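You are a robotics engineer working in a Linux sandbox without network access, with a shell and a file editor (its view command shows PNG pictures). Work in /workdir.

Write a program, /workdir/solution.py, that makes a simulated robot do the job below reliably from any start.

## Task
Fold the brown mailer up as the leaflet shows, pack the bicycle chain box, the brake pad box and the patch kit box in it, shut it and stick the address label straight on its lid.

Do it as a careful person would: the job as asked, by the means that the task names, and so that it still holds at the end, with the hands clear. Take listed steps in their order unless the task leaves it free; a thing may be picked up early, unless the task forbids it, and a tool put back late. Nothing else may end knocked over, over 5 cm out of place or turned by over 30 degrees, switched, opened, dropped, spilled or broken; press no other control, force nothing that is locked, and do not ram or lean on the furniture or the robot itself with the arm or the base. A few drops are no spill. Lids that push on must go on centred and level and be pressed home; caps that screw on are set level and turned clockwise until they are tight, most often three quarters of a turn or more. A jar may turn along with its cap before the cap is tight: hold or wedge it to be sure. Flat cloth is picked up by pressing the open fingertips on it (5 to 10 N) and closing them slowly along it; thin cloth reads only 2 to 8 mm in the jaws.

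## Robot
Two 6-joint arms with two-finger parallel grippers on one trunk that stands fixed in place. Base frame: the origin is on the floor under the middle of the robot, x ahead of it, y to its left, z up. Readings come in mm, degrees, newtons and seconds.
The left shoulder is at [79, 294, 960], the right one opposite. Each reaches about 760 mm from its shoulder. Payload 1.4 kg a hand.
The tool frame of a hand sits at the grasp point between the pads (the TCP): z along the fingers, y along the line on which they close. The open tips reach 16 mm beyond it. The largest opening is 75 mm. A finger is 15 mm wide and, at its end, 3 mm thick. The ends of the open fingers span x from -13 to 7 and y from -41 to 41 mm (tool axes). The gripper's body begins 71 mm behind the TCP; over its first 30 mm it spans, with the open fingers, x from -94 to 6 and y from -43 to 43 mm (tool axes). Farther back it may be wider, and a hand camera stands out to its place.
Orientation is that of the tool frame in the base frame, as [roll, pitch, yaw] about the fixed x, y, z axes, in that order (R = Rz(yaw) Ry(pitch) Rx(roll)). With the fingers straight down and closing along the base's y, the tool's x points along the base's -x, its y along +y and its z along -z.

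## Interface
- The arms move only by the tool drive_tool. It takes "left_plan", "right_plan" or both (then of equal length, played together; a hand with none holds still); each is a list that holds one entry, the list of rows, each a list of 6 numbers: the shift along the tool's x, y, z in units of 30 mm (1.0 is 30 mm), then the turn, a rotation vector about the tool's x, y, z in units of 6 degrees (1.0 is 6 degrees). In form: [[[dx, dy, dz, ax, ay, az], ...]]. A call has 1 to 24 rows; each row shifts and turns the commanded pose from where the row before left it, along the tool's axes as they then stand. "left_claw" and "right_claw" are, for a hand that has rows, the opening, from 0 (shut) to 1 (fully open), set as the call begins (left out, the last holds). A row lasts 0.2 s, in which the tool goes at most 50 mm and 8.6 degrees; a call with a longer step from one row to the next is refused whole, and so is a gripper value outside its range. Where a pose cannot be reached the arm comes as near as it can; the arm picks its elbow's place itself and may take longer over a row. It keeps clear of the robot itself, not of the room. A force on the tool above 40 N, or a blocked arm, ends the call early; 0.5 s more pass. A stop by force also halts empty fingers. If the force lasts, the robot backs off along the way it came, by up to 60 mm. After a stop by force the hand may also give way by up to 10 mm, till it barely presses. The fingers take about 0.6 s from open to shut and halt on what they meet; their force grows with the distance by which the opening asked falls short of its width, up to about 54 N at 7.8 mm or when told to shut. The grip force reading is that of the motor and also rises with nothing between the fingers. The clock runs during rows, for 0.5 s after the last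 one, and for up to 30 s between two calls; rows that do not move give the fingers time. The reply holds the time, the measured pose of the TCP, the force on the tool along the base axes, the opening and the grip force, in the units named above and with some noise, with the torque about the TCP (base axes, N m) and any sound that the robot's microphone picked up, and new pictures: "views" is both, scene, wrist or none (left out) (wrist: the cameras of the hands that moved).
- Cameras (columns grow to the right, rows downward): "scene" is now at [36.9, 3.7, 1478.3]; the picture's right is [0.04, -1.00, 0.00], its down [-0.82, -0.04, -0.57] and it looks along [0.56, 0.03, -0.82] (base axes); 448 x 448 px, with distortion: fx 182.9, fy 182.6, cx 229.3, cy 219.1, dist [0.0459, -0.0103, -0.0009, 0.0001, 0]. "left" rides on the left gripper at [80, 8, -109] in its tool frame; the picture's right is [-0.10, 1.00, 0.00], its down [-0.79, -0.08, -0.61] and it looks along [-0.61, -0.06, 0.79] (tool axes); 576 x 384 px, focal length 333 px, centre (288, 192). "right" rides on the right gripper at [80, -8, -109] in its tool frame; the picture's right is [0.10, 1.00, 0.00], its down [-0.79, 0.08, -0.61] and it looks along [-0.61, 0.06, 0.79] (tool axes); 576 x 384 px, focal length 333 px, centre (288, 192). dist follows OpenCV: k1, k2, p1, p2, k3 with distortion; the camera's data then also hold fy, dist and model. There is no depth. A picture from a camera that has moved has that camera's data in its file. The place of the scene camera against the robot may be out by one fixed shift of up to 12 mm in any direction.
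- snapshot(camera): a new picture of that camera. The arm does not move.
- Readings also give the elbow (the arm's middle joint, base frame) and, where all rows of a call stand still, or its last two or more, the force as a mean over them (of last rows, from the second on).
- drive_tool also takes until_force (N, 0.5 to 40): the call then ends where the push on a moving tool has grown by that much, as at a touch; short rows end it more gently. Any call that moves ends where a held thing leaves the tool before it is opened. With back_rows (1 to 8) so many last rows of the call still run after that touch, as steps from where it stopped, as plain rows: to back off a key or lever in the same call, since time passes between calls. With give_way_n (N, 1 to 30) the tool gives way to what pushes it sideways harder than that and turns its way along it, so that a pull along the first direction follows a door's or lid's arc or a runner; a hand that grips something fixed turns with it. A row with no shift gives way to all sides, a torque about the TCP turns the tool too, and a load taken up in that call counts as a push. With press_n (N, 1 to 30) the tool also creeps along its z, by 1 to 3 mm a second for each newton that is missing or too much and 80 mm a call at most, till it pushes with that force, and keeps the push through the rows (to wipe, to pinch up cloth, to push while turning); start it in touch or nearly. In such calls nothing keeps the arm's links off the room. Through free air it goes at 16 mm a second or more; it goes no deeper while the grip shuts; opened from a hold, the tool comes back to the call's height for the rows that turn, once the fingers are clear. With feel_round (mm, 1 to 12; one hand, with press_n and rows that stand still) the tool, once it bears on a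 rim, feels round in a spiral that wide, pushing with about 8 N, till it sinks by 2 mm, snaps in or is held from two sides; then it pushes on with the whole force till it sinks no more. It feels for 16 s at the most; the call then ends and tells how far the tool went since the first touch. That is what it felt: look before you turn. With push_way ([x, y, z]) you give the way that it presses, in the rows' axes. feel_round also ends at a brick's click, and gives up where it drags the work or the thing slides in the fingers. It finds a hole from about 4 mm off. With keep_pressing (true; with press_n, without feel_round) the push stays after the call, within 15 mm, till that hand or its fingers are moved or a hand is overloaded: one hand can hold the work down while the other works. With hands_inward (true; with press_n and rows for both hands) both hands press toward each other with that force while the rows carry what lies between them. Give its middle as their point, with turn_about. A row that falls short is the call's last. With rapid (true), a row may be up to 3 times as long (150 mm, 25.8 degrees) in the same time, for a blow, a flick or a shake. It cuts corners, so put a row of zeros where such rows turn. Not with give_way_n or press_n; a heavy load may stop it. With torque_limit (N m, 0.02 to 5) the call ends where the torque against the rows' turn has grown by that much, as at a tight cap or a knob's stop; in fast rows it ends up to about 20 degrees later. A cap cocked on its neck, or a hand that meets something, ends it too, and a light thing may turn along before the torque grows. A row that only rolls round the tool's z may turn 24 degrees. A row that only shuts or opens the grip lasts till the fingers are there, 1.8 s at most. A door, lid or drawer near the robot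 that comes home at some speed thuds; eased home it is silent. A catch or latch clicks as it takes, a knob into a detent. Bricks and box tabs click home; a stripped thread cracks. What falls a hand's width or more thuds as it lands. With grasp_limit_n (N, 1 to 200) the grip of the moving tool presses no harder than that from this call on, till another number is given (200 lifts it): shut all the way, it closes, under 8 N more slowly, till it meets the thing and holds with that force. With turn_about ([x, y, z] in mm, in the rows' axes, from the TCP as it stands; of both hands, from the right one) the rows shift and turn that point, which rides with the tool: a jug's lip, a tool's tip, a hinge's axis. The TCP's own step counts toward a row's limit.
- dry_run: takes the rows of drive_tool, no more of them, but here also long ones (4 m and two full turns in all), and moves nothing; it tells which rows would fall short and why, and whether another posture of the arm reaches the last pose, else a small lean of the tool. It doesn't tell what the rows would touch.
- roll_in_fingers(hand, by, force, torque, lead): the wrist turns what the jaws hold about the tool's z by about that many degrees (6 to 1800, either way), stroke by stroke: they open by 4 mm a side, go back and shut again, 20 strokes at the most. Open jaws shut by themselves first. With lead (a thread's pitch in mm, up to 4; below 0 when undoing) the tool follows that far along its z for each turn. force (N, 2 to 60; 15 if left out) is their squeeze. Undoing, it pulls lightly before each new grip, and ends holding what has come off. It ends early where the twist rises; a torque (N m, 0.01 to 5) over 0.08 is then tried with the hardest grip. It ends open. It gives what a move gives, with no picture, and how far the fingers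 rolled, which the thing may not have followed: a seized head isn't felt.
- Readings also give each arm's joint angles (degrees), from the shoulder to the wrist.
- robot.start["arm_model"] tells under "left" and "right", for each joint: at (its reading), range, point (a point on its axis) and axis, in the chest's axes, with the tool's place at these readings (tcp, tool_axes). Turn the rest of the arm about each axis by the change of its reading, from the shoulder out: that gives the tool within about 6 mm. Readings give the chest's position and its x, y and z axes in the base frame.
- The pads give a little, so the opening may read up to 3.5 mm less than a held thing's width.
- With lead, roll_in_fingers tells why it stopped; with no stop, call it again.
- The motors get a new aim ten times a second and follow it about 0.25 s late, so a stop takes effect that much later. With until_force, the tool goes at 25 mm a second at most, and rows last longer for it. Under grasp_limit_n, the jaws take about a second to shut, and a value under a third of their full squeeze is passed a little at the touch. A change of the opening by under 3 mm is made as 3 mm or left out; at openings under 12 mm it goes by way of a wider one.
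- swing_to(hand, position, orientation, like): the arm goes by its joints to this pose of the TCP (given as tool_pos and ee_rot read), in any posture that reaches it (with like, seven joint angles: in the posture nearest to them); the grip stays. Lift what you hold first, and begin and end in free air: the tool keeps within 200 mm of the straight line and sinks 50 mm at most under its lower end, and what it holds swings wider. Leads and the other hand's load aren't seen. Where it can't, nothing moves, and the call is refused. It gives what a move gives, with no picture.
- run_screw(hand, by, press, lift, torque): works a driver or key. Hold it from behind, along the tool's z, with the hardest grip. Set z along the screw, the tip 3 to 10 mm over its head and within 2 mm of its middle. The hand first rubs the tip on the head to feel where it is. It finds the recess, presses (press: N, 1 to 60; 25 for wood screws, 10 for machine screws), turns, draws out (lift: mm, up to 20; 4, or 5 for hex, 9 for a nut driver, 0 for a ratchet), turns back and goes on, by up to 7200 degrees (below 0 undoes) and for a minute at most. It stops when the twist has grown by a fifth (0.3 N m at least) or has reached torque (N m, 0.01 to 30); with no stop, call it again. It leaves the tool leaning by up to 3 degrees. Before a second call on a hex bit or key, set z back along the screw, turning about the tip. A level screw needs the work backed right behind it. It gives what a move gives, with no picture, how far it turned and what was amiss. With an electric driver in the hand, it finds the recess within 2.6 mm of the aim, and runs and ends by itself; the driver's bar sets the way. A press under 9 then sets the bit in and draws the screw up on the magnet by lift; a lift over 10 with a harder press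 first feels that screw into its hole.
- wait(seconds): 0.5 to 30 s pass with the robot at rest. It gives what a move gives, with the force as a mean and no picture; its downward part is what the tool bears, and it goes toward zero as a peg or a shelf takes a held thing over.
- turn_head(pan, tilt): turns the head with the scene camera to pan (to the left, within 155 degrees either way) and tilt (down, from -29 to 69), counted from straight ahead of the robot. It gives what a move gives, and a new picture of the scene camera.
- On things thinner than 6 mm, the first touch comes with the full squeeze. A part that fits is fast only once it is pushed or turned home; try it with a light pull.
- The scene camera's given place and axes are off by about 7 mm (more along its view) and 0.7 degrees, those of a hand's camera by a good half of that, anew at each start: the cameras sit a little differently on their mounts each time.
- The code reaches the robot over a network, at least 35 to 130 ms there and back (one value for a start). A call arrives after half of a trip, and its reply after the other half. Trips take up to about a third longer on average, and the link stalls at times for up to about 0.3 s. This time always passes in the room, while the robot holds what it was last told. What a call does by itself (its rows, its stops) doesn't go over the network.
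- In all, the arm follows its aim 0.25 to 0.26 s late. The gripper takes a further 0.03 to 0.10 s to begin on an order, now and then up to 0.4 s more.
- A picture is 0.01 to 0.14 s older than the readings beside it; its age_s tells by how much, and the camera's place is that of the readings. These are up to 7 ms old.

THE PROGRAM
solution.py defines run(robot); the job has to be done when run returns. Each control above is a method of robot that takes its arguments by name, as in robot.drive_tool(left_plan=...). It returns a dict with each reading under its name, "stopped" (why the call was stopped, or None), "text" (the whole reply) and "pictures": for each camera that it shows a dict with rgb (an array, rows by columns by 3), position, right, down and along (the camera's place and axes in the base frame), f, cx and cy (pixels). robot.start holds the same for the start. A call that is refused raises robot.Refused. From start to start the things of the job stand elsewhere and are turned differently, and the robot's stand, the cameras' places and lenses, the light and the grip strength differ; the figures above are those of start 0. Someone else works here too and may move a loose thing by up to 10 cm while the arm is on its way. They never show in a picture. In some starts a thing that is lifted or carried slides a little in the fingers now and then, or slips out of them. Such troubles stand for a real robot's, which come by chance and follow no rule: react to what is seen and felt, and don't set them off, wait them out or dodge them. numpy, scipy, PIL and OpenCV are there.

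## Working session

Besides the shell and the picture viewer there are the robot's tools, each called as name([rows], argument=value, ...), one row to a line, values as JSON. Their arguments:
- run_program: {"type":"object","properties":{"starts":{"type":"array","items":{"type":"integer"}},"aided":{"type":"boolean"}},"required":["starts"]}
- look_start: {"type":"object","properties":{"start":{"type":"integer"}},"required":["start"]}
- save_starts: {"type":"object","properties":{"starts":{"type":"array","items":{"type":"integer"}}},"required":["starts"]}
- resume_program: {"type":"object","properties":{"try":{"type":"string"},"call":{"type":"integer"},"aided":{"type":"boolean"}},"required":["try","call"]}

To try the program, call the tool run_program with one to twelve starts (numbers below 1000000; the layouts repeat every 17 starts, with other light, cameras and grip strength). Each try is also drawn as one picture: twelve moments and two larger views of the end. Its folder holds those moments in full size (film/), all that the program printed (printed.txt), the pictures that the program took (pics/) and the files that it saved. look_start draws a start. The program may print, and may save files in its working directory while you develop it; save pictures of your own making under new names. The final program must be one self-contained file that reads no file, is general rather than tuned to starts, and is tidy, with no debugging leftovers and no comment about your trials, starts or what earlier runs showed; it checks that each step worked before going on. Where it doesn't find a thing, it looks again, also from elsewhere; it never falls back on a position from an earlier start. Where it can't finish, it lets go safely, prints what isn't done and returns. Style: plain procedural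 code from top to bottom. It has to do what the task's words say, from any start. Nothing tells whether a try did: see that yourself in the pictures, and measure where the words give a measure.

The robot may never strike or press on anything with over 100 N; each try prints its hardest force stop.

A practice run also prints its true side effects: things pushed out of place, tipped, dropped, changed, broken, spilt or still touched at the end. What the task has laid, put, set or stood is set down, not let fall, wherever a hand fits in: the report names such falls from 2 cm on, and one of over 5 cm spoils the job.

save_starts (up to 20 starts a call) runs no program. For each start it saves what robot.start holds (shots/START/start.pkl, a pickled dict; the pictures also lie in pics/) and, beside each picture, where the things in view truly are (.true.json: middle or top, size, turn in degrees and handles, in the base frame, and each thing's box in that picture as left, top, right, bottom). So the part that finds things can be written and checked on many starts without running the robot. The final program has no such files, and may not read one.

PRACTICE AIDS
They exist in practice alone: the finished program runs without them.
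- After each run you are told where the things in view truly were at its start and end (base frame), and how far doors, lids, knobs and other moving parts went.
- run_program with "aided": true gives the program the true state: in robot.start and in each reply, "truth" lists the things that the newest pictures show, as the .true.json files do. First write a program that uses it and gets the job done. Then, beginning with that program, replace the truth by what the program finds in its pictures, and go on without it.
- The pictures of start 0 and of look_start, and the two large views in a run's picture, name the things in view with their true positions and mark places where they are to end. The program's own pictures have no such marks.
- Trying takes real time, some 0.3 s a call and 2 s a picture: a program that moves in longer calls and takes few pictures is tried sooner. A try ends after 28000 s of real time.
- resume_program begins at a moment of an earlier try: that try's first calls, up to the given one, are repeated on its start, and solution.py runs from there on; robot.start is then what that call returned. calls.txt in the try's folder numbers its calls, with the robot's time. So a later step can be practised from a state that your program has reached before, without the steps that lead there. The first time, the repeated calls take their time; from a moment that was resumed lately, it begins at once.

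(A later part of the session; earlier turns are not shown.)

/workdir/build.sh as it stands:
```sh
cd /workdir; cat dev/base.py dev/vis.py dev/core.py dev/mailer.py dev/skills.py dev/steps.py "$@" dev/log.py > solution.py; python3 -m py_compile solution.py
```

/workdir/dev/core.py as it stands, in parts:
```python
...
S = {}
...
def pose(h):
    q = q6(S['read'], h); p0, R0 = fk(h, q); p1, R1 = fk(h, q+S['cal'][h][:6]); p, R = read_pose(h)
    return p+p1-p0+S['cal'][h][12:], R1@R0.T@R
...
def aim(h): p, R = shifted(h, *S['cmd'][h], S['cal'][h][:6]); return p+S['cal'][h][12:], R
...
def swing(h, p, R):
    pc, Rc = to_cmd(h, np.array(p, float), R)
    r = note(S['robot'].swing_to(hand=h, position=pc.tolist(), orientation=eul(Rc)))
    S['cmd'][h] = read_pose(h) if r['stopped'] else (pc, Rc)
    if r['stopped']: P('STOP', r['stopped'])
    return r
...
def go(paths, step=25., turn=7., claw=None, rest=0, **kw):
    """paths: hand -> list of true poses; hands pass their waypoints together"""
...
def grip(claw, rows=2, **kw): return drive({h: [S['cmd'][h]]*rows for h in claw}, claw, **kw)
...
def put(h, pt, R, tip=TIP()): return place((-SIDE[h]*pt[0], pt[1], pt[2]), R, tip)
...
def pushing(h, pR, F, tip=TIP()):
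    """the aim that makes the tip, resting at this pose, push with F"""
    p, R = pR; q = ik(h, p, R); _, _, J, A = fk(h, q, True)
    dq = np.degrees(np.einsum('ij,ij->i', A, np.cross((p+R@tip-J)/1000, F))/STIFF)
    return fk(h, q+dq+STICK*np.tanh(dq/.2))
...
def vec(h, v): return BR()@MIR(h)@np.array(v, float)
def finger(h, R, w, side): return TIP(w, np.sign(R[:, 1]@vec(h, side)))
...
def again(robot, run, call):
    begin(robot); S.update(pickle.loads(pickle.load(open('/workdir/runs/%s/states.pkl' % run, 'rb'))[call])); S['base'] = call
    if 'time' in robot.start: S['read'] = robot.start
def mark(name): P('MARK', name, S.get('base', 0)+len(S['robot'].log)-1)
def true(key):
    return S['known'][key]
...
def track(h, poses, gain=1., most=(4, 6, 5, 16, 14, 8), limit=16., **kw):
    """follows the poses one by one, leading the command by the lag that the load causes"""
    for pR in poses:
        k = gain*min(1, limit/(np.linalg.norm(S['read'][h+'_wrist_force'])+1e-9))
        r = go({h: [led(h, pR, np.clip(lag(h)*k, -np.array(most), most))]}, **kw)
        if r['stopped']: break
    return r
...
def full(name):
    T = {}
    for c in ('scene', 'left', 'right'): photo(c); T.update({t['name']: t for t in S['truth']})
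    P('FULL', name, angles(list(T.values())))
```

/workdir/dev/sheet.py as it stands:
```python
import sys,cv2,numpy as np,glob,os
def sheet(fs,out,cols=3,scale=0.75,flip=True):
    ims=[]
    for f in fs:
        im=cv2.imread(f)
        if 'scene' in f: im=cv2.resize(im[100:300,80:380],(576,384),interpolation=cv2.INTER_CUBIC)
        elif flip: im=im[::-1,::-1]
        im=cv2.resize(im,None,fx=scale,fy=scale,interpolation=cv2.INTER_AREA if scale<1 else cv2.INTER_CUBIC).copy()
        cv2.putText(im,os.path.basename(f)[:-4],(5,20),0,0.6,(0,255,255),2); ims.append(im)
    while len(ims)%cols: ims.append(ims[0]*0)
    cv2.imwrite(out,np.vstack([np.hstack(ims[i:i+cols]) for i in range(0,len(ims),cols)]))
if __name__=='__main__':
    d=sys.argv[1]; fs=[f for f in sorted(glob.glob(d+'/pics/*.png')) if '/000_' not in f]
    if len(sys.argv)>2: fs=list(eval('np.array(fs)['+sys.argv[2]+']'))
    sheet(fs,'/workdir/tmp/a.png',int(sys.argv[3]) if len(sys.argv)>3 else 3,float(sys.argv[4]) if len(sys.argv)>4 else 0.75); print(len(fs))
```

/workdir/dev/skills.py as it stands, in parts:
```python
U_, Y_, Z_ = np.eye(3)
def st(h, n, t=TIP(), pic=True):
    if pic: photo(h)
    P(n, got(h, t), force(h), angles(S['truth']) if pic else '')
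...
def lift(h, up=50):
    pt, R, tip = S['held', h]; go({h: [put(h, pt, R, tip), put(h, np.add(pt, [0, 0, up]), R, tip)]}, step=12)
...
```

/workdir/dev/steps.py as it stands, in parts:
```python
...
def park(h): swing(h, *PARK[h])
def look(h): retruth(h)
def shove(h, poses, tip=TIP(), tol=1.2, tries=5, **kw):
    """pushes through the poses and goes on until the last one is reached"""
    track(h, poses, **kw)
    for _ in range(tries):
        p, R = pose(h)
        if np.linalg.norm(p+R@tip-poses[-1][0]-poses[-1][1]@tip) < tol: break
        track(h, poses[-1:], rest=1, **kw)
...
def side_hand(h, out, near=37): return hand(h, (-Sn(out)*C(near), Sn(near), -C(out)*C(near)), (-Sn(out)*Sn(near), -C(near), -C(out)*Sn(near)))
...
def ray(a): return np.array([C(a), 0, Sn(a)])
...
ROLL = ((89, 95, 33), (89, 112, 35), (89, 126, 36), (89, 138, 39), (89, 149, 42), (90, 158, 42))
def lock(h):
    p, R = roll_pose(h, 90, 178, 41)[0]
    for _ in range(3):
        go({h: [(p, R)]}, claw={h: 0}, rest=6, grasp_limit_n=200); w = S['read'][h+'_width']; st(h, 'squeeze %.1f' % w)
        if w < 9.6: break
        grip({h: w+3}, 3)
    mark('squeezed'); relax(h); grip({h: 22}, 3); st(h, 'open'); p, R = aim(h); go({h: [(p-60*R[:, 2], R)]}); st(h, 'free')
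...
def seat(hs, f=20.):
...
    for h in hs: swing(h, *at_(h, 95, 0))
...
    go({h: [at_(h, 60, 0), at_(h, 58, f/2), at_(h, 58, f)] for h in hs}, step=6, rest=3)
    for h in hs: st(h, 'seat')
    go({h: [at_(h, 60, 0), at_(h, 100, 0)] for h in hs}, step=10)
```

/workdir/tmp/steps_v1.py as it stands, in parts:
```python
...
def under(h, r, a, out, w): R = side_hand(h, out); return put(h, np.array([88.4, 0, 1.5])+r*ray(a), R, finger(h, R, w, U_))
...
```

```bash
cd /workdir; cat dev/steps.py dev/e33.py dev/log.py dev/base.py
```

```text
EDGE = np.array([5, 0, 16.])
def park(h): swing(h, *PARK[h])
def look(h): retruth(h)
def shove(h, poses, tip=TIP(), tol=1.2, tries=5, **kw):
    """pushes through the poses and goes on until the last one is reached"""
    track(h, poses, **kw)
    for _ in range(tries):
        p, R = pose(h)
        if np.linalg.norm(p+R@tip-poses[-1][0]-poses[-1][1]@tip) < tol: break
        track(h, poses[-1:], rest=1, **kw)
def ease(h, poses, **kw):
    """goes back through the poses while the lead fades"""
    d = lag(h); n = len(poses); go({h: [led(h, pR, d*(1-(i+1)/n)) for i, pR in enumerate(poses)]}, **kw)
def upright(h, p):
    r = np.r_[p[:2]-[60, 300*SIDE[h]], 0]; lean = np.clip((np.linalg.norm(r)-430)/4.5, 0, 35)
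    return ex(np.radians(lean)*unit(np.cross(r, Z_)))@DOWN
def slide(goal, pts, f=8., lean=None):
    start = S['box'].copy(); goal = np.array(goal, float)
    def spot(h, s): Rm, tm = box_frame(start+(goal-start)*s*1.15); return Rm@[*pts[h], 0]+tm
    S['box'] = (start+goal)/2; R = {h: leaning(h, *lean) if lean else upright(h, spot(h, .5)) for h in HANDS}; at_ = lambda h, p: (p-R[h]@TIP(), R[h])
    for h in HANDS: swing(h, *at_(h, spot(h, 0)+75*Z_))
    grip({h: 0 for h in HANDS})
    go({h: [at_(h, spot(h, 0)+8*Z_), at_(h, spot(h, 0)), pushing(h, at_(h, spot(h, 0)), -f*Z_)] for h in HANDS}, step=10, rest=1)
    way = {h: spot(h, 1)-spot(h, 0) for h in HANDS}; n = int(max(np.linalg.norm(w) for w in way.values())/10)+2
    def drag_(h, s, k): v = spot(h, s+.02)-spot(h, s-.02); return pushing(h, at_(h, spot(h, s)), k*.55*f*unit(v+1e-6)*min(1, np.linalg.norm(way[h])/10)-f*Z_)
    go({h: [drag_(h, s, 1) for s in np.linspace(0, 1, n)]+[drag_(h, 1, 1), drag_(h, 1, 0), at_(h, spot(h, 1)), at_(h, spot(h, 1)+75*Z_)] for h in HANDS}, step=10)
    S['box'] = goal
def tip_up():
    R = hand('left', (-Sn(52)*C(15), -Sn(52)*Sn(15), -C(52)), U_)
    swing('left', *put('left', (28, 96, 60), R, EDGE)); grip({'left': 0}); press('left', (28, 96, 3), R, 22, EDGE)
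    catch('right', (62, -104), -Y_, np.array([62, 49.2, 0]), 153, 46, 24, 7.5, -.2)
def stand(b):
    h = 'right'; u, r, lam = 55, 28, 35
    def carry(a, d=None):
        d = front_dir(np.interp(a, [20, 55, 90, 112], [45, 66, 92, 112]) if d is None else d)
        return put(h, BACK+u*U_+98.4*front_dir(a)+r*d, wall_hand(h, d, lam))
    R = wall_hand(h, front_dir(48), lam); p = put(h, BACK+u*U_+(98.4+r)*front_dir(b), R)[0]
    go({h: [(p-70*R[:, 2], R)]}, claw={h: 40}); go({h: [(p-30*R[:, 2], R), (p, R)]}, step=12); settle({h: (p, R)}); grip({h: 0}, 5)
    track(h, [carry(a) for a in (22, 34, 46, 58, 70, 80, 90, 98, 105, 105)]); st(h, 'up'); S['robot'].wait(seconds=3)
    ease(h, [carry(a) for a in (95, 80, 66)], step=12); st(h, 'back')
    pt, R, tip = S['held', 'left']; lift('left', 20); go({'left': [put('left', (110, 96, 80), R, tip)]}); park('left')
    go({h: [carry(a, 70) for a in (50, 35, 20, 10, 5)]}, step=12); S['box'] = np.array([385, 35, -67.])
    go({h: [carry(5, 70), carry(0, 70)]}, step=8, turn=3, rest=1); st(h, 'down')
    turn_wall(h, 'fw', u, r, lam, 70, 85); look(h); park(h)
def back_wall(b):
    h = 'left'; a = max(b, 52); u, r, lam = 97, 42, 57
    p, R = on_wall(h, 'bw', u, r, lam, a); p = p+vec(h, 80*(back_dir(b)-back_dir(a)))*[1, 1, .3]
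    swing(h, p-50*R[:, 2], R); grip({h: 40}); settle({h: (p-50*R[:, 2], R)}); st(h, 'pre'); track(h, [(p-25*R[:, 2], R), (p, R)]); st(h, 'in'); grip({h: 0}, 5); st(h, 'shut'); mark('backpinch')
    back_over(a)
def hold_flap(h, f=22):
    R = HR(h, -30, 0, 38); swing(h, *put(h, (135, 12, 90), R)); grip({h: 0}); press(h, (114, 12, 3), R, f, up=25)
def leave_flap(h):
    pt, R, tip = S['held', h]; lift(h, 15); go({h: [put(h, (150, 12, 90), R)]}); park(h)
def front_wall(b, top=151):
    h = 'right'; hold_flap('left', 29); R = wall_hand(h, front_dir(45), 25); u = -45
    at_ = lambda a, r=46: put(h, FRONT+u*U_+r*front_dir(a)-4.5*front_dir(a+90), R)
    a0 = min(b-18, 70); p = at_(a0)[0]
    swing(h, p-50*R[:, 2], R); grip({h: 0}); go({h: [(p, R)]}, step=12)
    shove(h, [at_(a) for a in np.linspace(a0, top, 9)[1:]]); st(h, 'top'); S['robot'].wait(seconds=3)
    ease(h, [at_(a) for a in np.linspace(top, 85, 6)[1:]], step=10); p = at_(70)[0]; go({h: [(p, R), (p-50*R[:, 2], R)]}); st(h, 'free')
    leave_flap('left'); look(h); park(h)
EAR_HAND = {'bw': [(0, 0, 55, 0), (60, 0, 55, 0), (100, -20, 50, 15), (135, -32, 48, 30)],
            'fw': [(0, -45, 42, 26), (70, -30, 48, 22), (145, -30, 50, 20)]}
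def nose(R, d):
    """the part of the shut fingertip that is foremost along d"""
    v = R.T@d; return np.array([7*np.tanh(3*v[0]), 3*np.tanh(3*v[1]), 16.])
def ear_lean(key, th): T = np.array(EAR_HAND[key]); return [np.interp(th, T[:, 0], T[:, i]) for i in (1, 2, 3)]
def ear_pose(h, key, a, th, s=35, r=15):
    piv, way = WALLS[key]; n = way(a+90); m = Sn(th)*U_-C(th)*n; R = leaning(h, *ear_lean(key, th))
    return put(h, piv+85*U_+r*way(a)+s*(C(th)*U_+Sn(th)*n)+1.5*m, R, nose(R, vec(h, -m)))
def ear(h, key, a, top=146):
    at_ = lambda th: ear_pose(h, key, a, th)
    p, R = at_(-36); swing(h, p-55*R[:, 2], R); grip({h: 0}); go({h: [(p, R)]}, step=12)
    go({h: [at_(th) for th in np.linspace(-12, top-15, 9)]}, step=5); shove(h, [at_(top)], tol=2); st(h, 'top'); S['robot'].wait(seconds=2)
    ease(h, [at_(th) for th in np.linspace(top, 75, 4)[1:]], step=10); p, R = at_(60); go({h: [(p, R), (p-55*R[:, 2], R)]}); st(h, 'free')
def back_over(a, top=152):
    turn_wall('left', 'bw', 97, 42, 57, a, top, (408, 70, -66), 7, (416, 92, -96)); look('left'); park('left')
def side_hand(h, out, near=37): return hand(h, (-Sn(out)*C(near), Sn(near), -C(out)*C(near)), (-Sn(out)*Sn(near), -C(near), -C(out)*Sn(near)))
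def side_catch(h, n=6., y=-18):
    R = side_hand(h, 6.5, 32); t = finger(h, R, 50, U_)+[5, 0, 0]; pivot = np.array([147, y, 0.]); way = lambda a: U_*C(a)+Z_*Sn(a)
    arc = lambda a, r: put(h, pivot+way(a)*r, R, t)
    push = lambda a, r, F: pushing(h, arc(a, r), vec(h, F), t)
    def polar(): g = got(h, t)-pivot; return math.degrees(math.atan2(g[2], g[0])), np.hypot(g[0], g[2])
    swing(h, *put(h, pivot+U_*67+Z_*45, R, t)); grip({h: 50})
    go({h: [put(h, pivot+U_*67+Z_*6, R, t), push(0, 67, -2*Z_)]}, step=8, rest=1)
    go({h: [push(0, 59, -U_-2*Z_), push(0, 59, -.6*n*U_-2*Z_)]}, step=6, rest=1)
    go({h: [push(0, polar()[1], -n*U_-2*Z_)]}, step=6, rest=1)
    for _ in range(10):
        a, r = polar(); P('   %.0f %.0f' % (a, r), force(h))
        if a > 30: break
        go({h: [push(max(a, 0)+(9 if a < 5 else 13 if a < 20 else 10), r, -n*way(a+3)+(.7+a/22)*way(a+90))]}, step=5)
    st(h, 'top', t); S['robot'].wait(seconds=1.5)
    go({h: [push(a-8, r, -.7*n*way(a-8)), push(a-16, r, -.4*n*way(a-16)), arc(a-22, r), arc(a-26, r+20), put(h, (235, y, 60), R, t)]}, step=7); st(h, 'out', t)
def ray(a): return np.array([C(a), 0, Sn(a)])
def wedge(t1, psi, s, r=38.):
    """where the outer and the inner fingertip touch the double wall"""
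    A = np.array([88.4, 0, 1.5])
    return A+r*ray(t1)+3.2*ray(t1-90), A+55.2*ray(t1)+6.7*ray(t1+psi/2)+s*ray(t1+psi)+3.2*ray(t1+psi-90)
def roll_pose(h, t1, psi, s):
    O, I = wedge(t1, psi, s); O[2] = min(O[2], I[2]); d = I-O
    out = math.degrees(math.atan2(d[2], -d[0])); w = np.linalg.norm(d)-3.4; R = side_hand(h, out, 40)
    return put(h, O+3*Y_, R, finger(h, R, w, U_)), w
def hold_floor(h, f=22):
    R = leaning(h, 90, 35, 7); swing(h, *put(h, (70, -10, 105), R)); grip({h: 0}); press(h, (21, -3, 3), R, f)
def side_up(h):
    def at_(u, z, out, w=0): R = side_hand(h, out, 30); return put(h, (u, -3, z), R, finger(h, R, w, -U_))
    arc = lambda r, a, out: at_(88.4+r*C(a), 1.5+r*Sn(a), out); tip = lambda: finger(h, pose(h)[1], S['read'][h+'_width'], -U_)
    go({h: [at_(225, 45, 50)]}, claw={h: 0}); go({h: [at_(216, 8, 50), at_(197, 8, 50)]}, step=10, rest=1)
    go({h: [arc(*x) for x in ((104, 14, 50), (98, 28, 50), (86, 44, 46), (76, 60, 38), (72, 76, 28))]}, step=7, rest=1); settle({h: arc(72, 82, 25)}); st(h, 'raised', tip())
    for u, z, w in ((86, 72, 0), (78, 70, 0), (71, 68, 14), (64, 66, 28), (56, 63, 36)):
        track(h, [at_(u, z, 25, w)]*2, claw={h: w}, limit=11); st(h, 'push %d %d' % (u, z), tip())
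def roll(h, stages):
    for t1, psi, s in stages:
        pR, w = roll_pose(h, t1, psi, s); r = track(h, [pR], claw={h: w}, rest=1, limit=9)
        if r['stopped']: track(h, [pR], claw={h: w}, rest=1, limit=9)
        st(h, 'roll %d' % psi, finger(h, pR[1], S['read'][h+'_width'], U_))
ROLL = ((89, 95, 33), (89, 112, 35), (89, 126, 36), (89, 138, 39), (89, 149, 42), (90, 158, 42))
def lock(h):
    p, R = roll_pose(h, 90, 178, 41)[0]
    for _ in range(3):
        go({h: [(p, R)]}, claw={h: 0}, rest=6, grasp_limit_n=200); w = S['read'][h+'_width']; st(h, 'squeeze %.1f' % w)
        if w < 9.6: break
        grip({h: w+3}, 3)
    mark('squeezed'); relax(h); grip({h: 22}, 3); st(h, 'open'); p, R = aim(h); go({h: [(p-60*R[:, 2], R)]}); st(h, 'free')
def sound(r):
    for l in r['text'].split('\n'):
        if 'sound' in l.lower() or 'click' in l or 'hear' in l: P('SOUND', l[:100])
WORK = np.array([418., 88, -90])
def square_up(goal=WORK):
    d = S['box']-goal
    if np.hypot(*d[:2]) > 12 or abs(d[2]) > 4:
        slide(goal, {'left': (-125, 0), 'right': (125, 0)}, lean=(90, 15, 0)); park('left'); park('right'); look('scene')
def hold_ears(h, th, f=18.):
    R = leaning(h, 90, 15, 1); u = 85+27*C(th); at_ = lambda u, z, f: pushing(h, put(h, (u, 0, z), R), [0, 0, -f])
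    pt, R0, tip = S['held', h]; lift(h, 65); go({h: [put(h, (u+10, -5, 90), R)]}); go({h: [at_(u, 70, 0)]}, claw={h: 66}, rest=1); settle({h: at_(u, 66, 0)})
    go({h: [at_(u, 55, 0), at_(u-2, 54, f)]}, step=7, rest=1); st(h, 'on')
    for w, z, du in ((58, 53, 5), (51, 51, 8), (46, 50, 10)): go({h: [at_(u-du, z, f)]}, claw={h: w}, rest=1)
    st(h, 'drawn %.1f' % S['read'][h+'_width']); S['held', h] = ((u, 0, 50), R, TIP())
def seat(hs, f=20.):
    at_ = lambda h, z, f: pushing(h, put(h, (84, 0, z), leaning(h, 90, 0, 10), TIP()), [0, 0, -f])
    for h in hs: swing(h, *at_(h, 95, 0))
    go({h: [at_(h, 68, 0)] for h in hs}, claw={h: 0 for h in hs}, rest=1); settle({h: at_(h, 66, 0) for h in hs})
    go({h: [at_(h, 60, 0), at_(h, 58, f/2), at_(h, 58, f)] for h in hs}, step=6, rest=3)
    for h in hs: st(h, 'seat')
    go({h: [at_(h, 60, 0), at_(h, 100, 0)] for h in hs}, step=10)
def main(robot):
    again(robot,'056_start12',342); h='left'; look('scene')
    hold_floor('right'); side_catch(h); mark('caught')
    side_up(h); mark('sideup')
    if true('lwt') < 45: return
    roll(h,ROLL); mark('rolled')
    if true('liw')+true('lwt') < 130: return
    lock(h); mark('locked'); full('locked')
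    if true('liw')+true('lwt') < 175: return
    park(h); lift('right', 70); park('right'); look('scene'); mark('parked')
    seat(['left']); park('left'); seat(['right']); park('right'); full('end'); mark('end')
def light(v):
    if isinstance(v, dict): return {k: light(x) for k, x in v.items() if k not in ('rgb', 'robot', 'out', 'text')}
    if isinstance(v, (list, tuple)): return type(v)(light(x) for x in v)
    return v
class Log:
    """Development only: records every call and its reply."""
    def __init__(s, robot):
        s.r = robot; s.log = [('start', {}, robot.start)]; s.start = robot.start; s.Refused = robot.Refused; s.states = {}
    def state(s): s.states[S.get('base', 0)+len(s.log)-1] = pickle.dumps(light(S))
    def __getattr__(s, n):
        f = getattr(s.r, n)
        def g(**k):
            s.state(); r = f(**k); s.log.append((n, k, r)); return r
        return g
    def save(s):
        s.state(); pickle.dump(s.log, open('log.pkl', 'wb')); pickle.dump(s.states, open('states.pkl', 'wb'))
def run(robot):
    L = Log(robot)
    try: main(L)
    except Exception:
        import traceback; P(traceback.format_exc()[-900:])
    finally: L.save()
import numpy as np, pickle, cv2, math
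from scipy.spatial.transform import Rotation as Rot
from scipy.optimize import least_squares
np.set_printoptions(precision=1, suppress=True, linewidth=160)
def cs(a): a = math.radians(a); return math.cos(a), math.sin(a)
def rx(a): c, s = cs(a); return np.array([[1, 0, 0], [0, c, -s], [0, s, c]])
def ry(a): c, s = cs(a); return np.array([[c, 0, s], [0, 1, 0], [-s, 0, c]])
def rz(a): c, s = cs(a); return np.array([[c, -s, 0], [s, c, 0], [0, 0, 1]])
def eul(R): return Rot.from_matrix(R).as_euler('xyz', degrees=True).tolist()
def mat(e): return Rot.from_euler('xyz', e, degrees=True).as_matrix()
DOWN = np.diag([-1., 1, -1])
KP = {'left': np.array([[60,300,919],[80,300,960],[80,300,1224],[20,300,1469],[20,300,1543],[20,300,1543.]]),
      'right': np.array([[60,-300,919],[80,-300,960],[80,-300,1224],[20,-300,1469],[20,-300,1543],[20,-300,1543.]])}
KA = {'left': np.array([[0,0,-1],[0,1,0],[0,1,0],[0,1,0],[-1,0,0],[0,1,0.]]),
      'right': np.array([[0,0,1],[0,1,0],[0,1,0],[0,1,0],[1,0,0],[0,1,0.]])}
KT = {'left': (np.array([64,133.7,1543.]), np.array([[1,0,0],[0,0,-1],[0,1,0.]])),
      'right': (np.array([64,-133.7,1543.]), np.array([[1,0,0],[0,0,1],[0,-1,0.]]))}
QLO = np.array([-148,-88,2,-88,2,-118.]); QHI = np.array([173,118,175,88,178,118.])
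def rod(a, t):
    K = np.array([[0,-a[2],a[1]],[a[2],0,-a[0]],[-a[1],a[0],0]])
    return np.eye(3)+np.sin(t)*K+(1-np.cos(t))*K@K
def fk(h, q, full=False):
    R = np.eye(3); t = np.zeros(3); P=[]; A=[]
    for i in range(6):
        p = R@KP[h][i]+t; a = R@KA[h][i]; P.append(p); A.append(a)
        M = rod(a, np.radians(q[i])); R = M@R; t = M@(t-p)+p
    if full: return R@KT[h][0]+t, R@KT[h][1], np.array(P), np.array(A)
    return R@KT[h][0]+t, R@KT[h][1]
def ik(h, p, R):
    """Closed form, elbow up.  Returns joint angles (deg) or None."""
    s = 1 if h == 'left' else -1
    w = np.asarray(p, float) - 166.3*R[:, 2] - 44*R[:, 0]
    d = w - np.array([60, 300*s, 960]); az = np.arctan2(d[1], d[0]); r = np.hypot(d[0], d[1]) - 20
    Z = rod([0, 0, 1.], -az); z = Z@R[:, 2]
    q6 = np.arccos(np.clip(-s*z[1], -1, 1)); ph = np.arctan2(z[0], z[2]) % (2*np.pi)
    if ph > 1.6*np.pi: ph -= 2*np.pi
    r -= 74*np.sin(ph); hz = d[2] - 74*np.cos(ph)
    l1 = 264; l2 = np.hypot(60, 245); D = np.hypot(r, hz); c = (D*D-l1*l1-l2*l2)/(2*l1*l2)
    if abs(c) > 1: return None
    e = np.arccos(c); q2 = np.arctan2(r, hz) - np.arctan2(l2*np.sin(e), l1+l2*np.cos(e)); q4 = e + np.arctan2(60, 245)
    q = np.degrees([-s*az, q2, q4, ph-q2-q4, q6, 0])
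    R0 = rz(math.degrees(az))@ry(math.degrees(ph))@rx(-s*q[4])@KT[h][1]; M = R0.T@R
    q[5] = np.degrees(np.arctan2(M[1, 0], M[0, 0]))*(-s)
    return q
def margin(h, p, R):
    q = ik(h, p, R)
    return -99 if q is None else float(np.min(np.minimum(q-QLO, QHI-q)))
def q6(r, h): return np.delete(np.array(r[h+'_joint angles'], float), 2)
```

```bash
cd /workdir; cat dev/e34.py; ls runs | tail -8; N=60 sh last.sh '0:12' 4 0.6; cat last.sh; cat dev/plan.py; cat tmp/steps_v1.py | grep -n -A16 "def under\|def side_up\|def side_bend\|def peg" | cut -c1-260
```

```text
def main(robot):
    again(robot,'057_start12',383); h='left'; lift('right',70); park('right'); park('left'); look('scene')
    hold_floor('right'); mark('held')
    side_up(h); mark('sideup')
    roll(h,ROLL); mark('rolled')
    if true('liw')+true('lwt') < 80: return
    peg(h); mark('pegged')
    if true('liw')+true('lwt') < 130: return
    lock(h); mark('locked'); full('locked')
    if true('liw')+true('lwt') < 175: return
    park(h); lift('right', 70); park('right'); look('scene'); mark('parked')
    seat(['left']); park('left'); seat(['right']); park('right'); full('end'); mark('end')
052_start12
053_start12
054_start12
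055_start12
056_start12
057_start12
058_start12
059_start12
box [417.8  83.6 -91.2] bw=85 fw=91 lbe=69 lfe=68 B[410  86 751] -91 t0
   1 61 [-5.3  2.7 -8.3]
   9 56 [-6.2  0.1  0.9]
   19 57 [-5.5 -0.1  0.9]
   27 56 [-7.2  1.3 -1.1]
   31 56 [-8.5  2.6 -1.3]
top [194.7 -22.3  28.8] [-8.5  2.6 -1.3] bw=84 fw=91 lbe=69 lfe=68 liw=16 lwt=16 row=90 rwt=80 B[410  86 751] -91 t0
out [233.7 -18.5  57.4] [-0.6 -0.4  0.8] bw=84 fw=91 lfe=68 liw=4 lwt=4 row=90 rwt=80 B[410  85 751] -91 t0
MARK caught 361
SOUND heard: click
raised [96.9 -1.4 74.7] [-0.3 -0.2 -1. ] bw=88 fw=88 lbe=69 lfe=69 liw=4 lwt=48 row=90 rwt=80 B[410  85 751] -91 t0
push 86 72 [86.9 -3.8 71.6] [ 0.2 -0.1  1.2] bw=88 fw=88 lbe=69 lfe=69 liw=4 riw=99 row=90 rwt=80 B[410  85 751] -91 t0
push 78 70 [77.5 -1.4 69.4] [0.  0.4 0.6] bw=88 fw=88 lbe=69 lfe=69 liw=4 riw=99 row=90 rwt=80 B[410  85 751] -91 t0
push 71 68 [71.5 -2.8 67. ] [-0.6  0.8 -0.7] bw=88 fw=88 lbe=69 lfe=69 liw=4 riw=99 row=90 rwt=80 B[410  85 751] -91 t0
push 64 66 [64.3 -3.4 66.1] [-0.4 -0.5 -0.5] bw=88 fw=88 lbe=69 lfe=69 lwt=48 riw=99 row=90 rwt=80 B[410  85 751] -91 t0
push 56 63 [55.8 -3.8 61.4] [-0.9 -1.2  0.5] bw=88 fw=88 lbe=69 lfe=69 lwt=48 riw=99 row=90 rwt=80 B[410  86 751] -91 t0
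MARK sideup 383
roll 95 [90.6  5.6 43.6] [ 0.2 -0.1  0. ] bw=88 fw=88 lbe=69 lfe=69 liw=4 lwt=48 row=90 rwt=80 B[410  86 751] -91 t0
roll 112 [93.1  2.  37.5] [-0.4 -0.2 -0.6] bw=88 fw=89 lbe=69 lfe=68 liw=4 lwt=48 row=90 rwt=80 B[410  86 751] -91 t0
roll 126 [92.5  2.5 39.8] [-0.1 -0.1 -1.8] bw=88 fw=89 lbe=69 lfe=68 liw=4 lwt=48 row=90 rwt=80 B[410  86 751] -91 t0
roll 138 [92.8  3.7 34. ] [-0.9  1.  -0.2] bw=88 fw=89 lbe=69 lfe=68 liw=4 lwt=48 row=90 rwt=80 B[410  86 751] -91 t0
roll 149 [89.6  6.5 27.9] [ 0.8 -0.3  0.1] bw=88 fw=89 lbe=69 lfe=68 liw=4 lwt=48 row=90 rwt=80 B[410  86 751] -91 t0
roll 158 [88.6  8.  24.5] [-0.6 -0.3 -2.8] bw=88 fw=89 lbe=69 lfe=64 liw=4 lwt=48 row=90 rwt=80 B[410  86 751] -91 t0
MARK rolled 395
12
d=$(ls -d /workdir/runs/*/ | tail -1); cat ${d}out.txt | tail -${N:-60}; [ -n "$1" ] && python3 /workdir/dev/sheet.py $d "$@"
import sys
for f in ('base','vis','core','mailer'): exec(open(f'/workdir/dev/{f}.py').read())
S['box']=np.array([430.,0,-90]); S['cal']={h:np.zeros(15) for h in HANDS}; S['out']=sys.stdout
def _finger():
    out=[]
    for z in np.r_[np.arange(16,-42,-3.),-42,-52,-62]:
        x0=np.interp(-z,[-16,0,20,33,42],[-6,-19,-47,-70,-95]); t=np.interp(-z,[-16,42,62],[3,22,25])
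        for x in np.linspace(x0,7,max(3,int((7-x0)/5))): out+=[(x,0,z),(x,t,z)]
        for y in np.linspace(0,t,4)[1:-1]: out+=[(x0,y,z),(7,y,z)]
    return np.array(out)
FING=_finger()
BODY=np.array([(x,y,z) for x in np.linspace(-95,8,11) for y in np.linspace(-43,43,9) for z in (-62,-76,-90) if z==-62 or abs(y)==43 or x in(-95,8)])
def hand_pts(h,p,R,w):
    """points, radii, labels in the world"""
    L=[FING*[1,s,1]+[0,s*w/2,0] for s in(-1,1)]+[BODY,np.array([(-44,0,z) for z in range(-100,-200,-15)]),np.array([(86,8*SIDE[h],-118)])]
    pts=[p+a@R.T for a in L]; rad=[0,0,0,29,17]; lab=['f-','f+','body','cyl','cam']
    q=ik(h,p,R)
    if q is not None:
        _,_,J,A=fk(h,q,True); d=unit(np.cross(J[4]-J[3],A[3])); d=d*np.sign(d@(J[3]-J[2])) if 0 else -A[4]*(1 if h=='left' else -1)*-1
        d=A[4]*np.sign(A[4]@np.cross(J[4]-J[3],A[3]))
        t=np.linspace(0,1,8)[:,None]
        pts+=[J[4]+d*np.array([[45],[60],[78]]),J[3]+(J[4]-J[3])*t[:4],J[2]+(J[3]-J[2])*t,J[1]+(J[2]-J[1])*t]; rad+=[36,38,38,45]; lab+=['m5','m4','fore','upper']
    return np.vstack(pts),np.repeat(rad,[len(a) for a in pts]).astype(float),np.repeat(lab,[len(a) for a in pts])
def poly_dist(P,poly):
    poly=np.array(poly,float); a=poly; b=np.roll(poly,-1,0); e=b-a; d=P[:,None,:2]-a
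    t=np.clip((d*e).sum(2)/((e*e).sum(1)+1e-9),0,1); dist=np.linalg.norm(d-t[...,None]*e,axis=2).min(1)
    ins=((((a[:,1]>P[:,None,1])!=(b[:,1]>P[:,None,1]))&(P[:,None,0]<a[:,0]+e[:,0]*d[...,1]/(e[:,1]+1e-12))).sum(1)%2)==1
    return np.hypot(np.where(ins,0,dist),P[:,2])
def clear(h,pR,w,ang,tip=12,show=3,skip=()):
    """smallest distances from the hand (without the last `tip` mm of the fingers) to table and panels"""
    pts,rad,lab=hand_pts(h,*pR,w); loc=(pts-pR[0])@pR[1]; m=loc[:,2]<=16-tip
    Rm,tm=box_frame(); Q=((pts-tm)@Rm+[0,0,CARD])[m]; rad,lab=rad[m],lab[m]; out=[]
    d=Q[:,2]-rad; out.append((d.min(),'table',lab[d.argmin()]))
    for n,(R,t) in frames(ang).items():
        if n in skip: continue
        d=poly_dist((Q-t)@R,PANELS[n][3])-1.5-rad; out.append((d.min(),n,lab[d.argmin()]))
    out.sort(); return out if show is None else ' '.join('%s/%s %.0f'%(b,c,a) for a,b,c in out[:show])
from scipy.spatial.distance import cdist
def gap2(A,wa,B,wb):
    a,ra,la=hand_pts('left',*A,wa); b,rb,lb=hand_pts('right',*B,wb); big=lambda l: 13*np.isin(l,['m5','m4','fore','upper']); D=cdist(a,b)-(ra+big(la))[:,None]-(rb+big(lb)); i,j=np.unravel_index(D.argmin(),D.shape)
    return round(D[i,j]),la[i]+'/'+lb[j]
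import itertools
BOXES=[np.array([425.,20,-90]),np.array([425.,70,-90])]
def reach(h,p,R):
    """joint margin, and mm left before the arm is straight"""
    q=ik(h,p,R)
    return -99 if q is None else min(margin(h,p,R),(q[2]-14)/2)
def on(panel,ang,pt,side=0):
    """mailer coordinates of a flat point of a panel; side +1 = inner (upper) face"""
    R,t=frames(ang)[panel]; return R@np.array([pt[0],pt[1],side*1.5])+t
def search(h,items,w=0,tip=None,yaws=range(-75,151,15),pitches=range(-30,61,10),rolls=range(-45,61,15),others=(),n=5,cap=12,trim=12,skip=()):
    """items: (point in mirrored coords, angles); others: functions giving (pose,width) of the other hand"""
    tip=TIP() if tip is None else tip; out=[]
    for o in itertools.product(yaws,pitches,rolls):
        m=99
        for b in BOXES:
            S['box']=b; R=HR(h,*o); m=min([m]+[reach(h,*put(h,pt,R,tip)) for pt,a in items])
        if m<4: continue
        c=99;g=99; S['box']=BOXES[0]; R=HR(h,*o)
        for pt,a in items:
            r=clear(h,put(h,pt,R,tip),w,a,trim,None,skip)[0]
            if r[0]<c: c,cw=r[0],r[1]+'/'+r[2]
            if c<-1: break
        if c<-1: continue
        for b in BOXES:
            S['box']=b; R=HR(h,*o)
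            for f in others:
                for pt,a in items[::max(1,len(items)-1)]:
                    A=(put(h,pt,R,tip),w); B=f(); g=min(g,gap2(*A,*B)[0] if h=='left' else gap2(*B,*A)[0])
        out.append((min(c,cap)+min(m,15)/5+min(g-10,30)/4*(1 if g>10 else 4),o,round(m),round(c,1),cw,g))
    out.sort(reverse=True); S['box']=BOXES[0]
    for r in out[:n]: print('  ',r[1:])
exec(open('/workdir/dev/skills.py').read())
def score(h,pt,o,a,w=0,tip=None,other=None,trim=12,skip=(),boxes=None,tipf=None):
    """(clearance, what, reach, gap)"""
    boxes=boxes or BOXES; m=99; g=99
    for b in boxes:
        S['box']=b; R=leaning(h,*o); t=tipf(R) if tipf else TIP() if tip is None else tip; pR=put(h,pt,R,t); m=min(m,reach(h,*pR))
        if m<0: return -99,'',m,0
    a2={(k if k in PANELS else k):v for k,v in a.items()}
    c=clear(h,pR,w,a2,trim,None,skip)[0]
    if other and c[0]>-1:
        for b in boxes:
            S['box']=b; R=leaning(h,*o); A=(put(h,pt,R,t),w); B=other(); g=min(g,gap2(*A,*B)[0] if h=='left' else gap2(*B,*A)[0])
    return round(c[0],1),c[1]+'/'+c[2],round(m),g
def best(h,items,yaws=range(-75,151,15),outs=range(-20,61,10),nears=range(-30,61,10),n=4,cap=8,**k):
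    out=[]
    for o in itertools.product(yaws,outs,nears):
        if np.hypot(*o[1:])>66: continue
        rs=[]
        for pt,a in items:
            r=score(h,pt,o,a,**k); rs.append(r)
            if r[0]<-.5: break
        c=min(rs); m=min(r[2] for r in rs); g=min(r[3] for r in rs)
        if c[0]>-.5 and m>=3: out.append((min(c[0],cap)+min(m,15)/5+min(g-10,30)/6*(1 if g>10 else 6)-np.hypot(*o[1:])/100,o,c[:2],m,g))
    out.sort(reverse=True)
    for r in out[:n]: print('  ',r[1:])
    return out
99:def side_bend(h):
100-    R = side_hand(h, 42, 30); low = lambda u, z, w: put(h, (u, -8, z), R, finger(h, R, w, U_))
101-    def at_(t1, psi, f): return pushing(h, put(h, wedge(t1, psi, 37)[1]-3.2*ray(t1+psi-90)-8*Y_, side_hand(h, 90-t1-psi, 30+t1/9)), vec(h, -f*ray(t1)))
102-    def on_(t1, psi, out, w=30): R = side_hand(h, out, 33); return put(h, wedge(t1, psi, 38)[1]-8*Y_, R, finger(h, R, w, U_))
103-    go({h: [low(222, 45, 36)]}, claw={h: 36}); go({h: [low(216, 7, 36), low(195, 7, 36)]}, step=10, rest=1)
104-    go({h: [low(189, 16, 36), low(180, 26, 36)]}, step=6); go({h: [low(178, 29, 14)]}, claw={h: 14}, rest=1); go({h: [at_(5, 43, 0)]}, claw={h: 0}, rest=4); st(h, 'pinch %.1f' % S['read'][h+'_width'])
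105-    go({h: [at_(*x) for x in ((15, 48, 3), (24, 59, 5), (30, 76, 5))]}, turn=6, rest=1); st(h, 'bent'); mark('bent')
106-    track(h, [on_(26, 78, -12, 15)], claw={h: 15}, rest=1, limit=4); track(h, [on_(24, 80, 0)], claw={h: 30}, rest=1, limit=4); st(h, 'loose')
107-    track(h, [on_(22, 86, 20), on_(18, 104, 28)], limit=5); shove(h, [on_(15, 114, 30)], tol=2, tries=2, limit=6); st(h, 'hem'); S['robot'].wait(seconds=2)
108-    ease(h, [on_(*x) for x in ((14, 100, 32), (14, 82, 36), (12, 64, 42))], step=8); p, R = on_(12, 54, 44); go({h: [(p, R), (p-50*R[:, 2], R)]}); st(h, 'free')
109-def roll_pose(h, t1, psi, s):
110-    O, I = wedge(t1, psi, s); O[2] = min(O[2], I[2]); d = I-O
111-    out = math.degrees(math.atan2(d[2], -d[0])); w = np.linalg.norm(d)-3.4; R = side_hand(h, out, 40)
112-    return put(h, O+3*Y_, R, finger(h, R, w, U_)), w
113-def hold_floor(h, f=22):
114-    R = leaning(h, 90, 35, 7); swing(h, *put(h, (70, -10, 105), R)); grip({h: 0}); press(h, (21, -3, 3), R, f)
115:def under(h, r, a, out, w): R = side_hand(h, out); return put(h, np.array([88.4, 0, 1.5])+r*ray(a), R, finger(h, R, w, U_))
116:def side_up(h):
117-    at_ = lambda r, a, out, w=75: under(h, r, a, out, w); lead = lambda r, a, out, f: pushing(h, at_(r, a, out), vec(h, f*ray(a+90)), finger(h, at_(r, a, out)[1], 75, U_))
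118-    p, R = at_(72, 4, 50); swing(h, p-75*R[:, 2], R); grip({h: 75}); go({h: [(p, R), at_(52, 5, 50)]}, step=12, rest=1)
119-    go({h: [lead(*x) for x in ((50, 14, 50, 1.5), (49, 28, 52, 2), (48, 44, 54, 2.5), (48, 60, 56, 2.5))]}, step=7); st(h, 'raise')
120-    shove(h, [at_(48, 72, 58), at_(48, 83, 58)], tol=2, tries=2, limit=8); st(h, 'raised')
121-    track(h, [at_(43, 84, 54, 62)], claw={h: 62}, rest=1, limit=8); st(h, 'over')
122-def roll(h, stages):
123-    for t1, psi, s in stages:
124-        pR, w = roll_pose(h, t1, psi, s); r = track(h, [pR], claw={h: w}, rest=1, limit=9)
125-        if r['stopped']: track(h, [pR], claw={h: w}, rest=1, limit=9)
126-        st(h, 'roll %d' % psi, finger(h, pR[1], S['read'][h+'_width'], U_))
127-ROLL = ((89, 78, 36), (89, 95, 35))
128:def peg(h):
129-    def at_(u, z, out, w): R = side_hand(h, out, 40); return put(h, (u, 3, z), R, finger(h, R, w, -U_))
130-    for u, z, out, w, lim in ((60, 59, 20, 34, 6), (70, 59, 8, 22, 8), (73, 56, 4, 19, 14), (73, 52, 2, 19, 16), (72, 46, 0, 19, 16), (69, 36, 0, 23, 12), (65, 24, 0, 26, 8), (65, 19, 0, 26, 8)):
131-        r = track(h, [at_(u, z, out, w)], claw={h: w}, rest=1, limit=lim)
132-        if r['stopped']: track(h, [at_(u, z, out, w)], claw={h: w}, rest=1, limit=lim)
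133-        st(h, 'peg %d %d' % (u, z), finger(h, pose(h)[1], S['read'][h+'_width'], -U_))
134-def lock(h):
135-    p, R = roll_pose(h, 90, 178, 41)[0]
136-    for _ in range(3):
137-        go({h: [(p, R)]}, claw={h: 0}, rest=6, grasp_limit_n=200); w = S['read'][h+'_width']; st(h, 'squeeze %.1f' % w)
138-        if w < 9.6: break
139-        grip({h: w+3}, 3)
140-    mark('squeezed'); relax(h); grip({h: 22}, 3); st(h, 'open'); p, R = aim(h); go({h: [(p-60*R[:, 2], R)]}); st(h, 'free')
141-def sound(r):
142-    for l in r['text'].split('\n'):
143-        if 'sound' in l.lower() or 'click' in l or 'hear' in l: P('SOUND', l[:100])
144-WORK = np.array([418., 88, -90])
```

View /workdir/tmp/a.png

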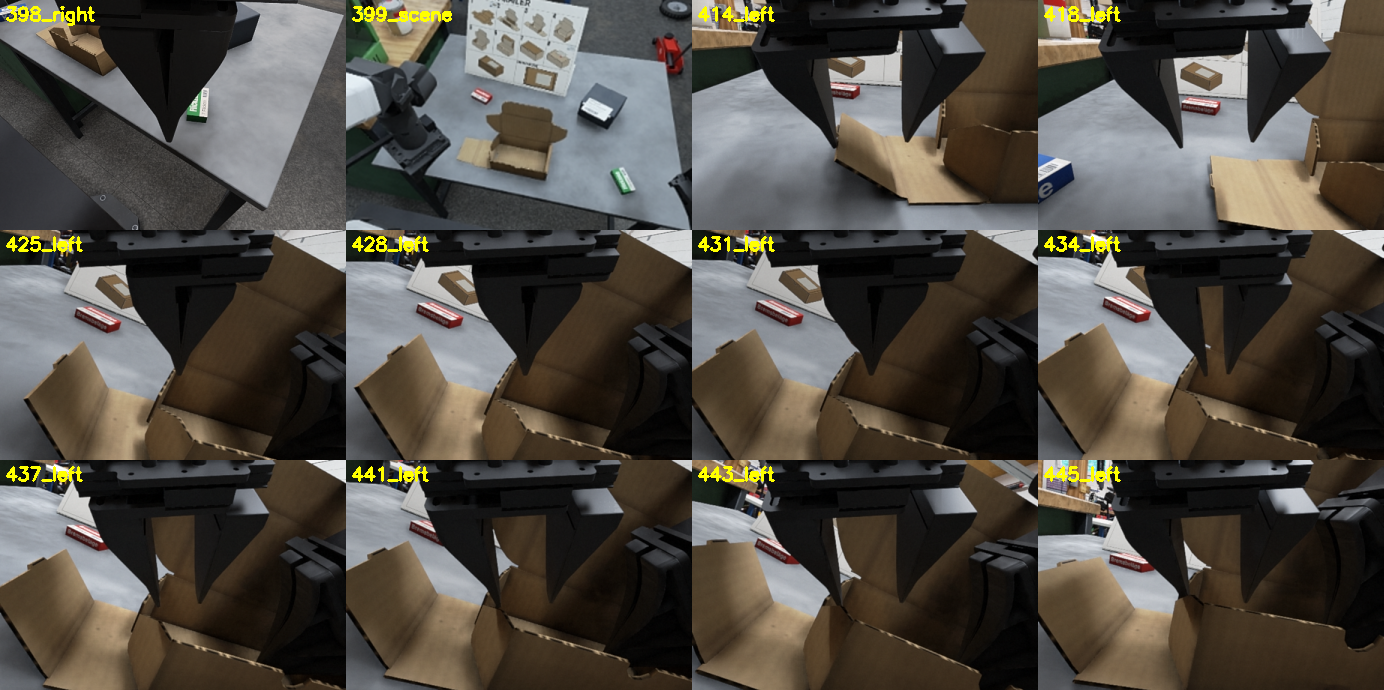

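```bash
cd /workdir; cp dev/steps.py tmp/steps_v2.py; python3 - <<'E'
s=open('dev/steps.py').read()
s=s.replace("def side_up(h):","def sweep(h):")
s=s.replace("def roll(h, stages):",'''def under(h, r, a, out, w): R = side_hand(h, out); return put(h, np.array([88.4, 0, 1.5])+r*ray(a), R, finger(h, R, w, U_))
def side_up(h):
    at_ = lambda r, a, out, w=75: under(h, r, a, out, w); lead = lambda r, a, out, f: pushing(h, at_(r, a, out), vec(h, f*ray(a+90)), finger(h, at_(r, a, out)[1], 75, U_))
    tip = lambda: finger(h, pose(h)[1], S['read'][h+'_width'], U_)
    p, R = at_(72, 3, 50); swing(h, p-75*R[:, 2], R); grip({h: 75}); go({h: [(p, R)]}, step=12, rest=1); st(h, 'low', tip())
    shove(h, [at_(60, 3, 50), at_(51, 4, 50)], tol=2, tries=2, limit=8); st(h, 'under', tip())
    for x in ((49, 14, 50), (49, 26, 52), (48, 42, 54), (48, 58, 56)): track(h, [at_(*x)], step=7, limit=10); st(h, 'raise', tip())
    shove(h, [at_(48, 72, 58), at_(48, 83, 58)], tol=2, tries=2, limit=8); st(h, 'raised', tip())
    track(h, [at_(43, 84, 54, 62)], claw={h: 62}, rest=1, limit=8); st(h, 'over', tip())
def roll(h, stages):''')
s=s.replace("ROLL = ((89, 95, 33),","ROLL = ((89, 78, 36), (89, 95, 35),")
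open('dev/steps.py','w').write(s)
E
cat > dev/e35.py <<'E'
def main(robot):
    again(robot,'059_start12',383); h='left'
    p,R=aim(h); go({h:[(p+[0,0,50],R)]}); park(h)
    side_up(h); mark('sideup')
    if true('low') < 70: return
    roll(h,ROLL); mark('rolled')
    if true('liw')+true('lwt') < 130: return
    lock(h); mark('locked'); full('locked')
    if true('liw')+true('lwt') < 175: return
    park(h); lift('right', 70); park('right'); look('scene'); mark('parked')
    seat(['left']); park('left'); seat(['right']); park('right'); full('end'); mark('end')
E
sh build.sh dev/e35.py
```

```text
(no output)
```

resume_program(try="059_start12", call=383, aided=true)

```text
start 12: the program ran to its end; ended at 568 s after 72 calls; force stops 0; side effects: none; picture: runs/060_start12/film.png
truly, at the start (base frame, mm): brown mailer middle [404.0, 88.0, 751.0], turned -74.0 degrees; bicycle chain box middle [394.0, 456.0, 760.0], turned -21.0 degrees; brown mailer inside top [408.0, 89.0, 753.0], turned -74.0 degrees; brake pad box middle [646.0, 288.0, 759.0], turned -110.0 degrees; patch kit box middle [405.0, -228.0, 760.0], turned 27.0 degrees; address label middle [615.0, -127.0, 826.0], turned -114.0 degrees; brown mailer left wall top middle [363.0, 229.0, 751.0], turned to -0.0 degrees (shut 90.0, open 0.0); brown mailer left inner wall middle [355.0, 258.0, 751.0], turned to -0.0 degrees (shut 90.0, open 0.0); brown mailer left outer wall middle [372.0, 199.0, 751.0], turned to -0.0 degrees (shut 90.0, open 0.0); brown mailer left front ear middle [302.0, 169.0, 751.0], turned to -0.0 degrees (shut 90.0, open 0.0); brown mailer right front ear middle [361.0, -35.0, 751.0], turned to -0.0 degrees (shut 90.0, open 0.0); brown mailer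 left back ear middle [447.0, 211.0, 751.0], turned to 0.0 degrees (shut 90.0, open 0.0); brown mailer front wall middle [331.0, 67.0, 751.0], turned to 0.0 degrees (shut 90.0, open 0.0); brown mailer right outer wall middle [436.0, -24.0, 751.0], turned to -0.0 degrees (shut 90.0, open 0.0); brown mailer right wall top middle [445.0, -53.0, 751.0], turned to -0.0 degrees (shut 90.0, open 0.0); brown mailer right inner wall middle [453.0, -82.0, 751.0], turned to -0.0 degrees (shut 90.0, open 0.0)
truly, at the end (base frame, mm): brown mailer middle [410.0, 85.0, 751.0], turned -91.0 degrees; bicycle chain box middle [394.0, 456.0, 760.0], turned -21.0 degrees; brown mailer inside top [414.0, 85.0, 753.0], turned -91.0 degrees; brake pad box middle [646.0, 288.0, 759.0], turned -110.0 degrees; patch kit box middle [405.0, -228.0, 760.0], turned 27.0 degrees; address label middle [615.0, -127.0, 825.0], turned -114.0 degrees; brown mailer left wall top middle [412.0, 170.0, 808.0], turned to 70.1 degrees (shut 90.0, open 0.0); brown mailer left lid wing middle [465.0, 181.0, 854.0], turned to -1.2 degrees (shut 90.0, open 0.0); brown mailer left outer wall middle [412.0, 173.0, 779.0], turned to 89.7 degrees (shut 90.0, open 0.0); brown mailer left inner wall middle [412.0, 166.0, 782.0], turned to 107.2 degrees (shut 90.0, open 0.0); brown mailer front wall middle [360.0, 86.0, 779.0], turned to 88.5 degrees (shut 90.0, open 0.0); brown mailer tuck flap middle [466.0, 84.0, 925.0], turned to -0.0 degrees (shut 90.0, open 0.0); brown mailer lid middle [462.0, 84.0, 854.0], turned to -0.9 degrees (shut 90.0, open 0.0); brown mailer back wall middle [460.0, 84.0, 779.0], turned to 88.4 degrees (shut 90.0, open 0.0); brown mailer right wall top middle [408.0, 0.0, 807.0],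 turned to 90.3 degrees (shut 90.0, open 0.0); brown mailer right lid wing middle [461.0, -13.0, 854.0], turned to -1.4 degrees (shut 90.0, open 0.0)
truly, parts that move: brown mailer left wall top turns from 90 (shut) to 0 (open) degrees: -0 at the start, -0 to 99.4 on the way, 70.1 at the end; brown mailer left inner wall turns from 90 (shut) to 0 (open) degrees: -0 at the start, -0 to 110.6 on the way, 107.2 at the end; brown mailer left outer wall turns from 90 (shut) to 0 (open) degrees: -0 at the start, -0 to 90.4 on the way, 89.7 at the end; brown mailer left front ear turns from 90 (shut) to 0 (open) degrees: -0 at the start, -0 to 90 on the way, 89.4 at the end; brown mailer right front ear turns from 90 (shut) to 0 (open) degrees: -0 at the start, -0 to 89.4 on the way, 89.4 at the end; brown mailer left back ear turns from 90 (shut) to 0 (open) degrees: 0 at the start, 0 to 90 on the way, 89.4 at the end; brown mailer front wall turns from 90 (shut) to 0 (open) degrees: 0 at the start, 0 to 91.2 on the way, 88.5 at the end; brown mailer right outer wall turns from 90 (shut) to 0 (open) degrees: -0 at the start, -0 to 89.6 on the way, 89.5 at the end
```

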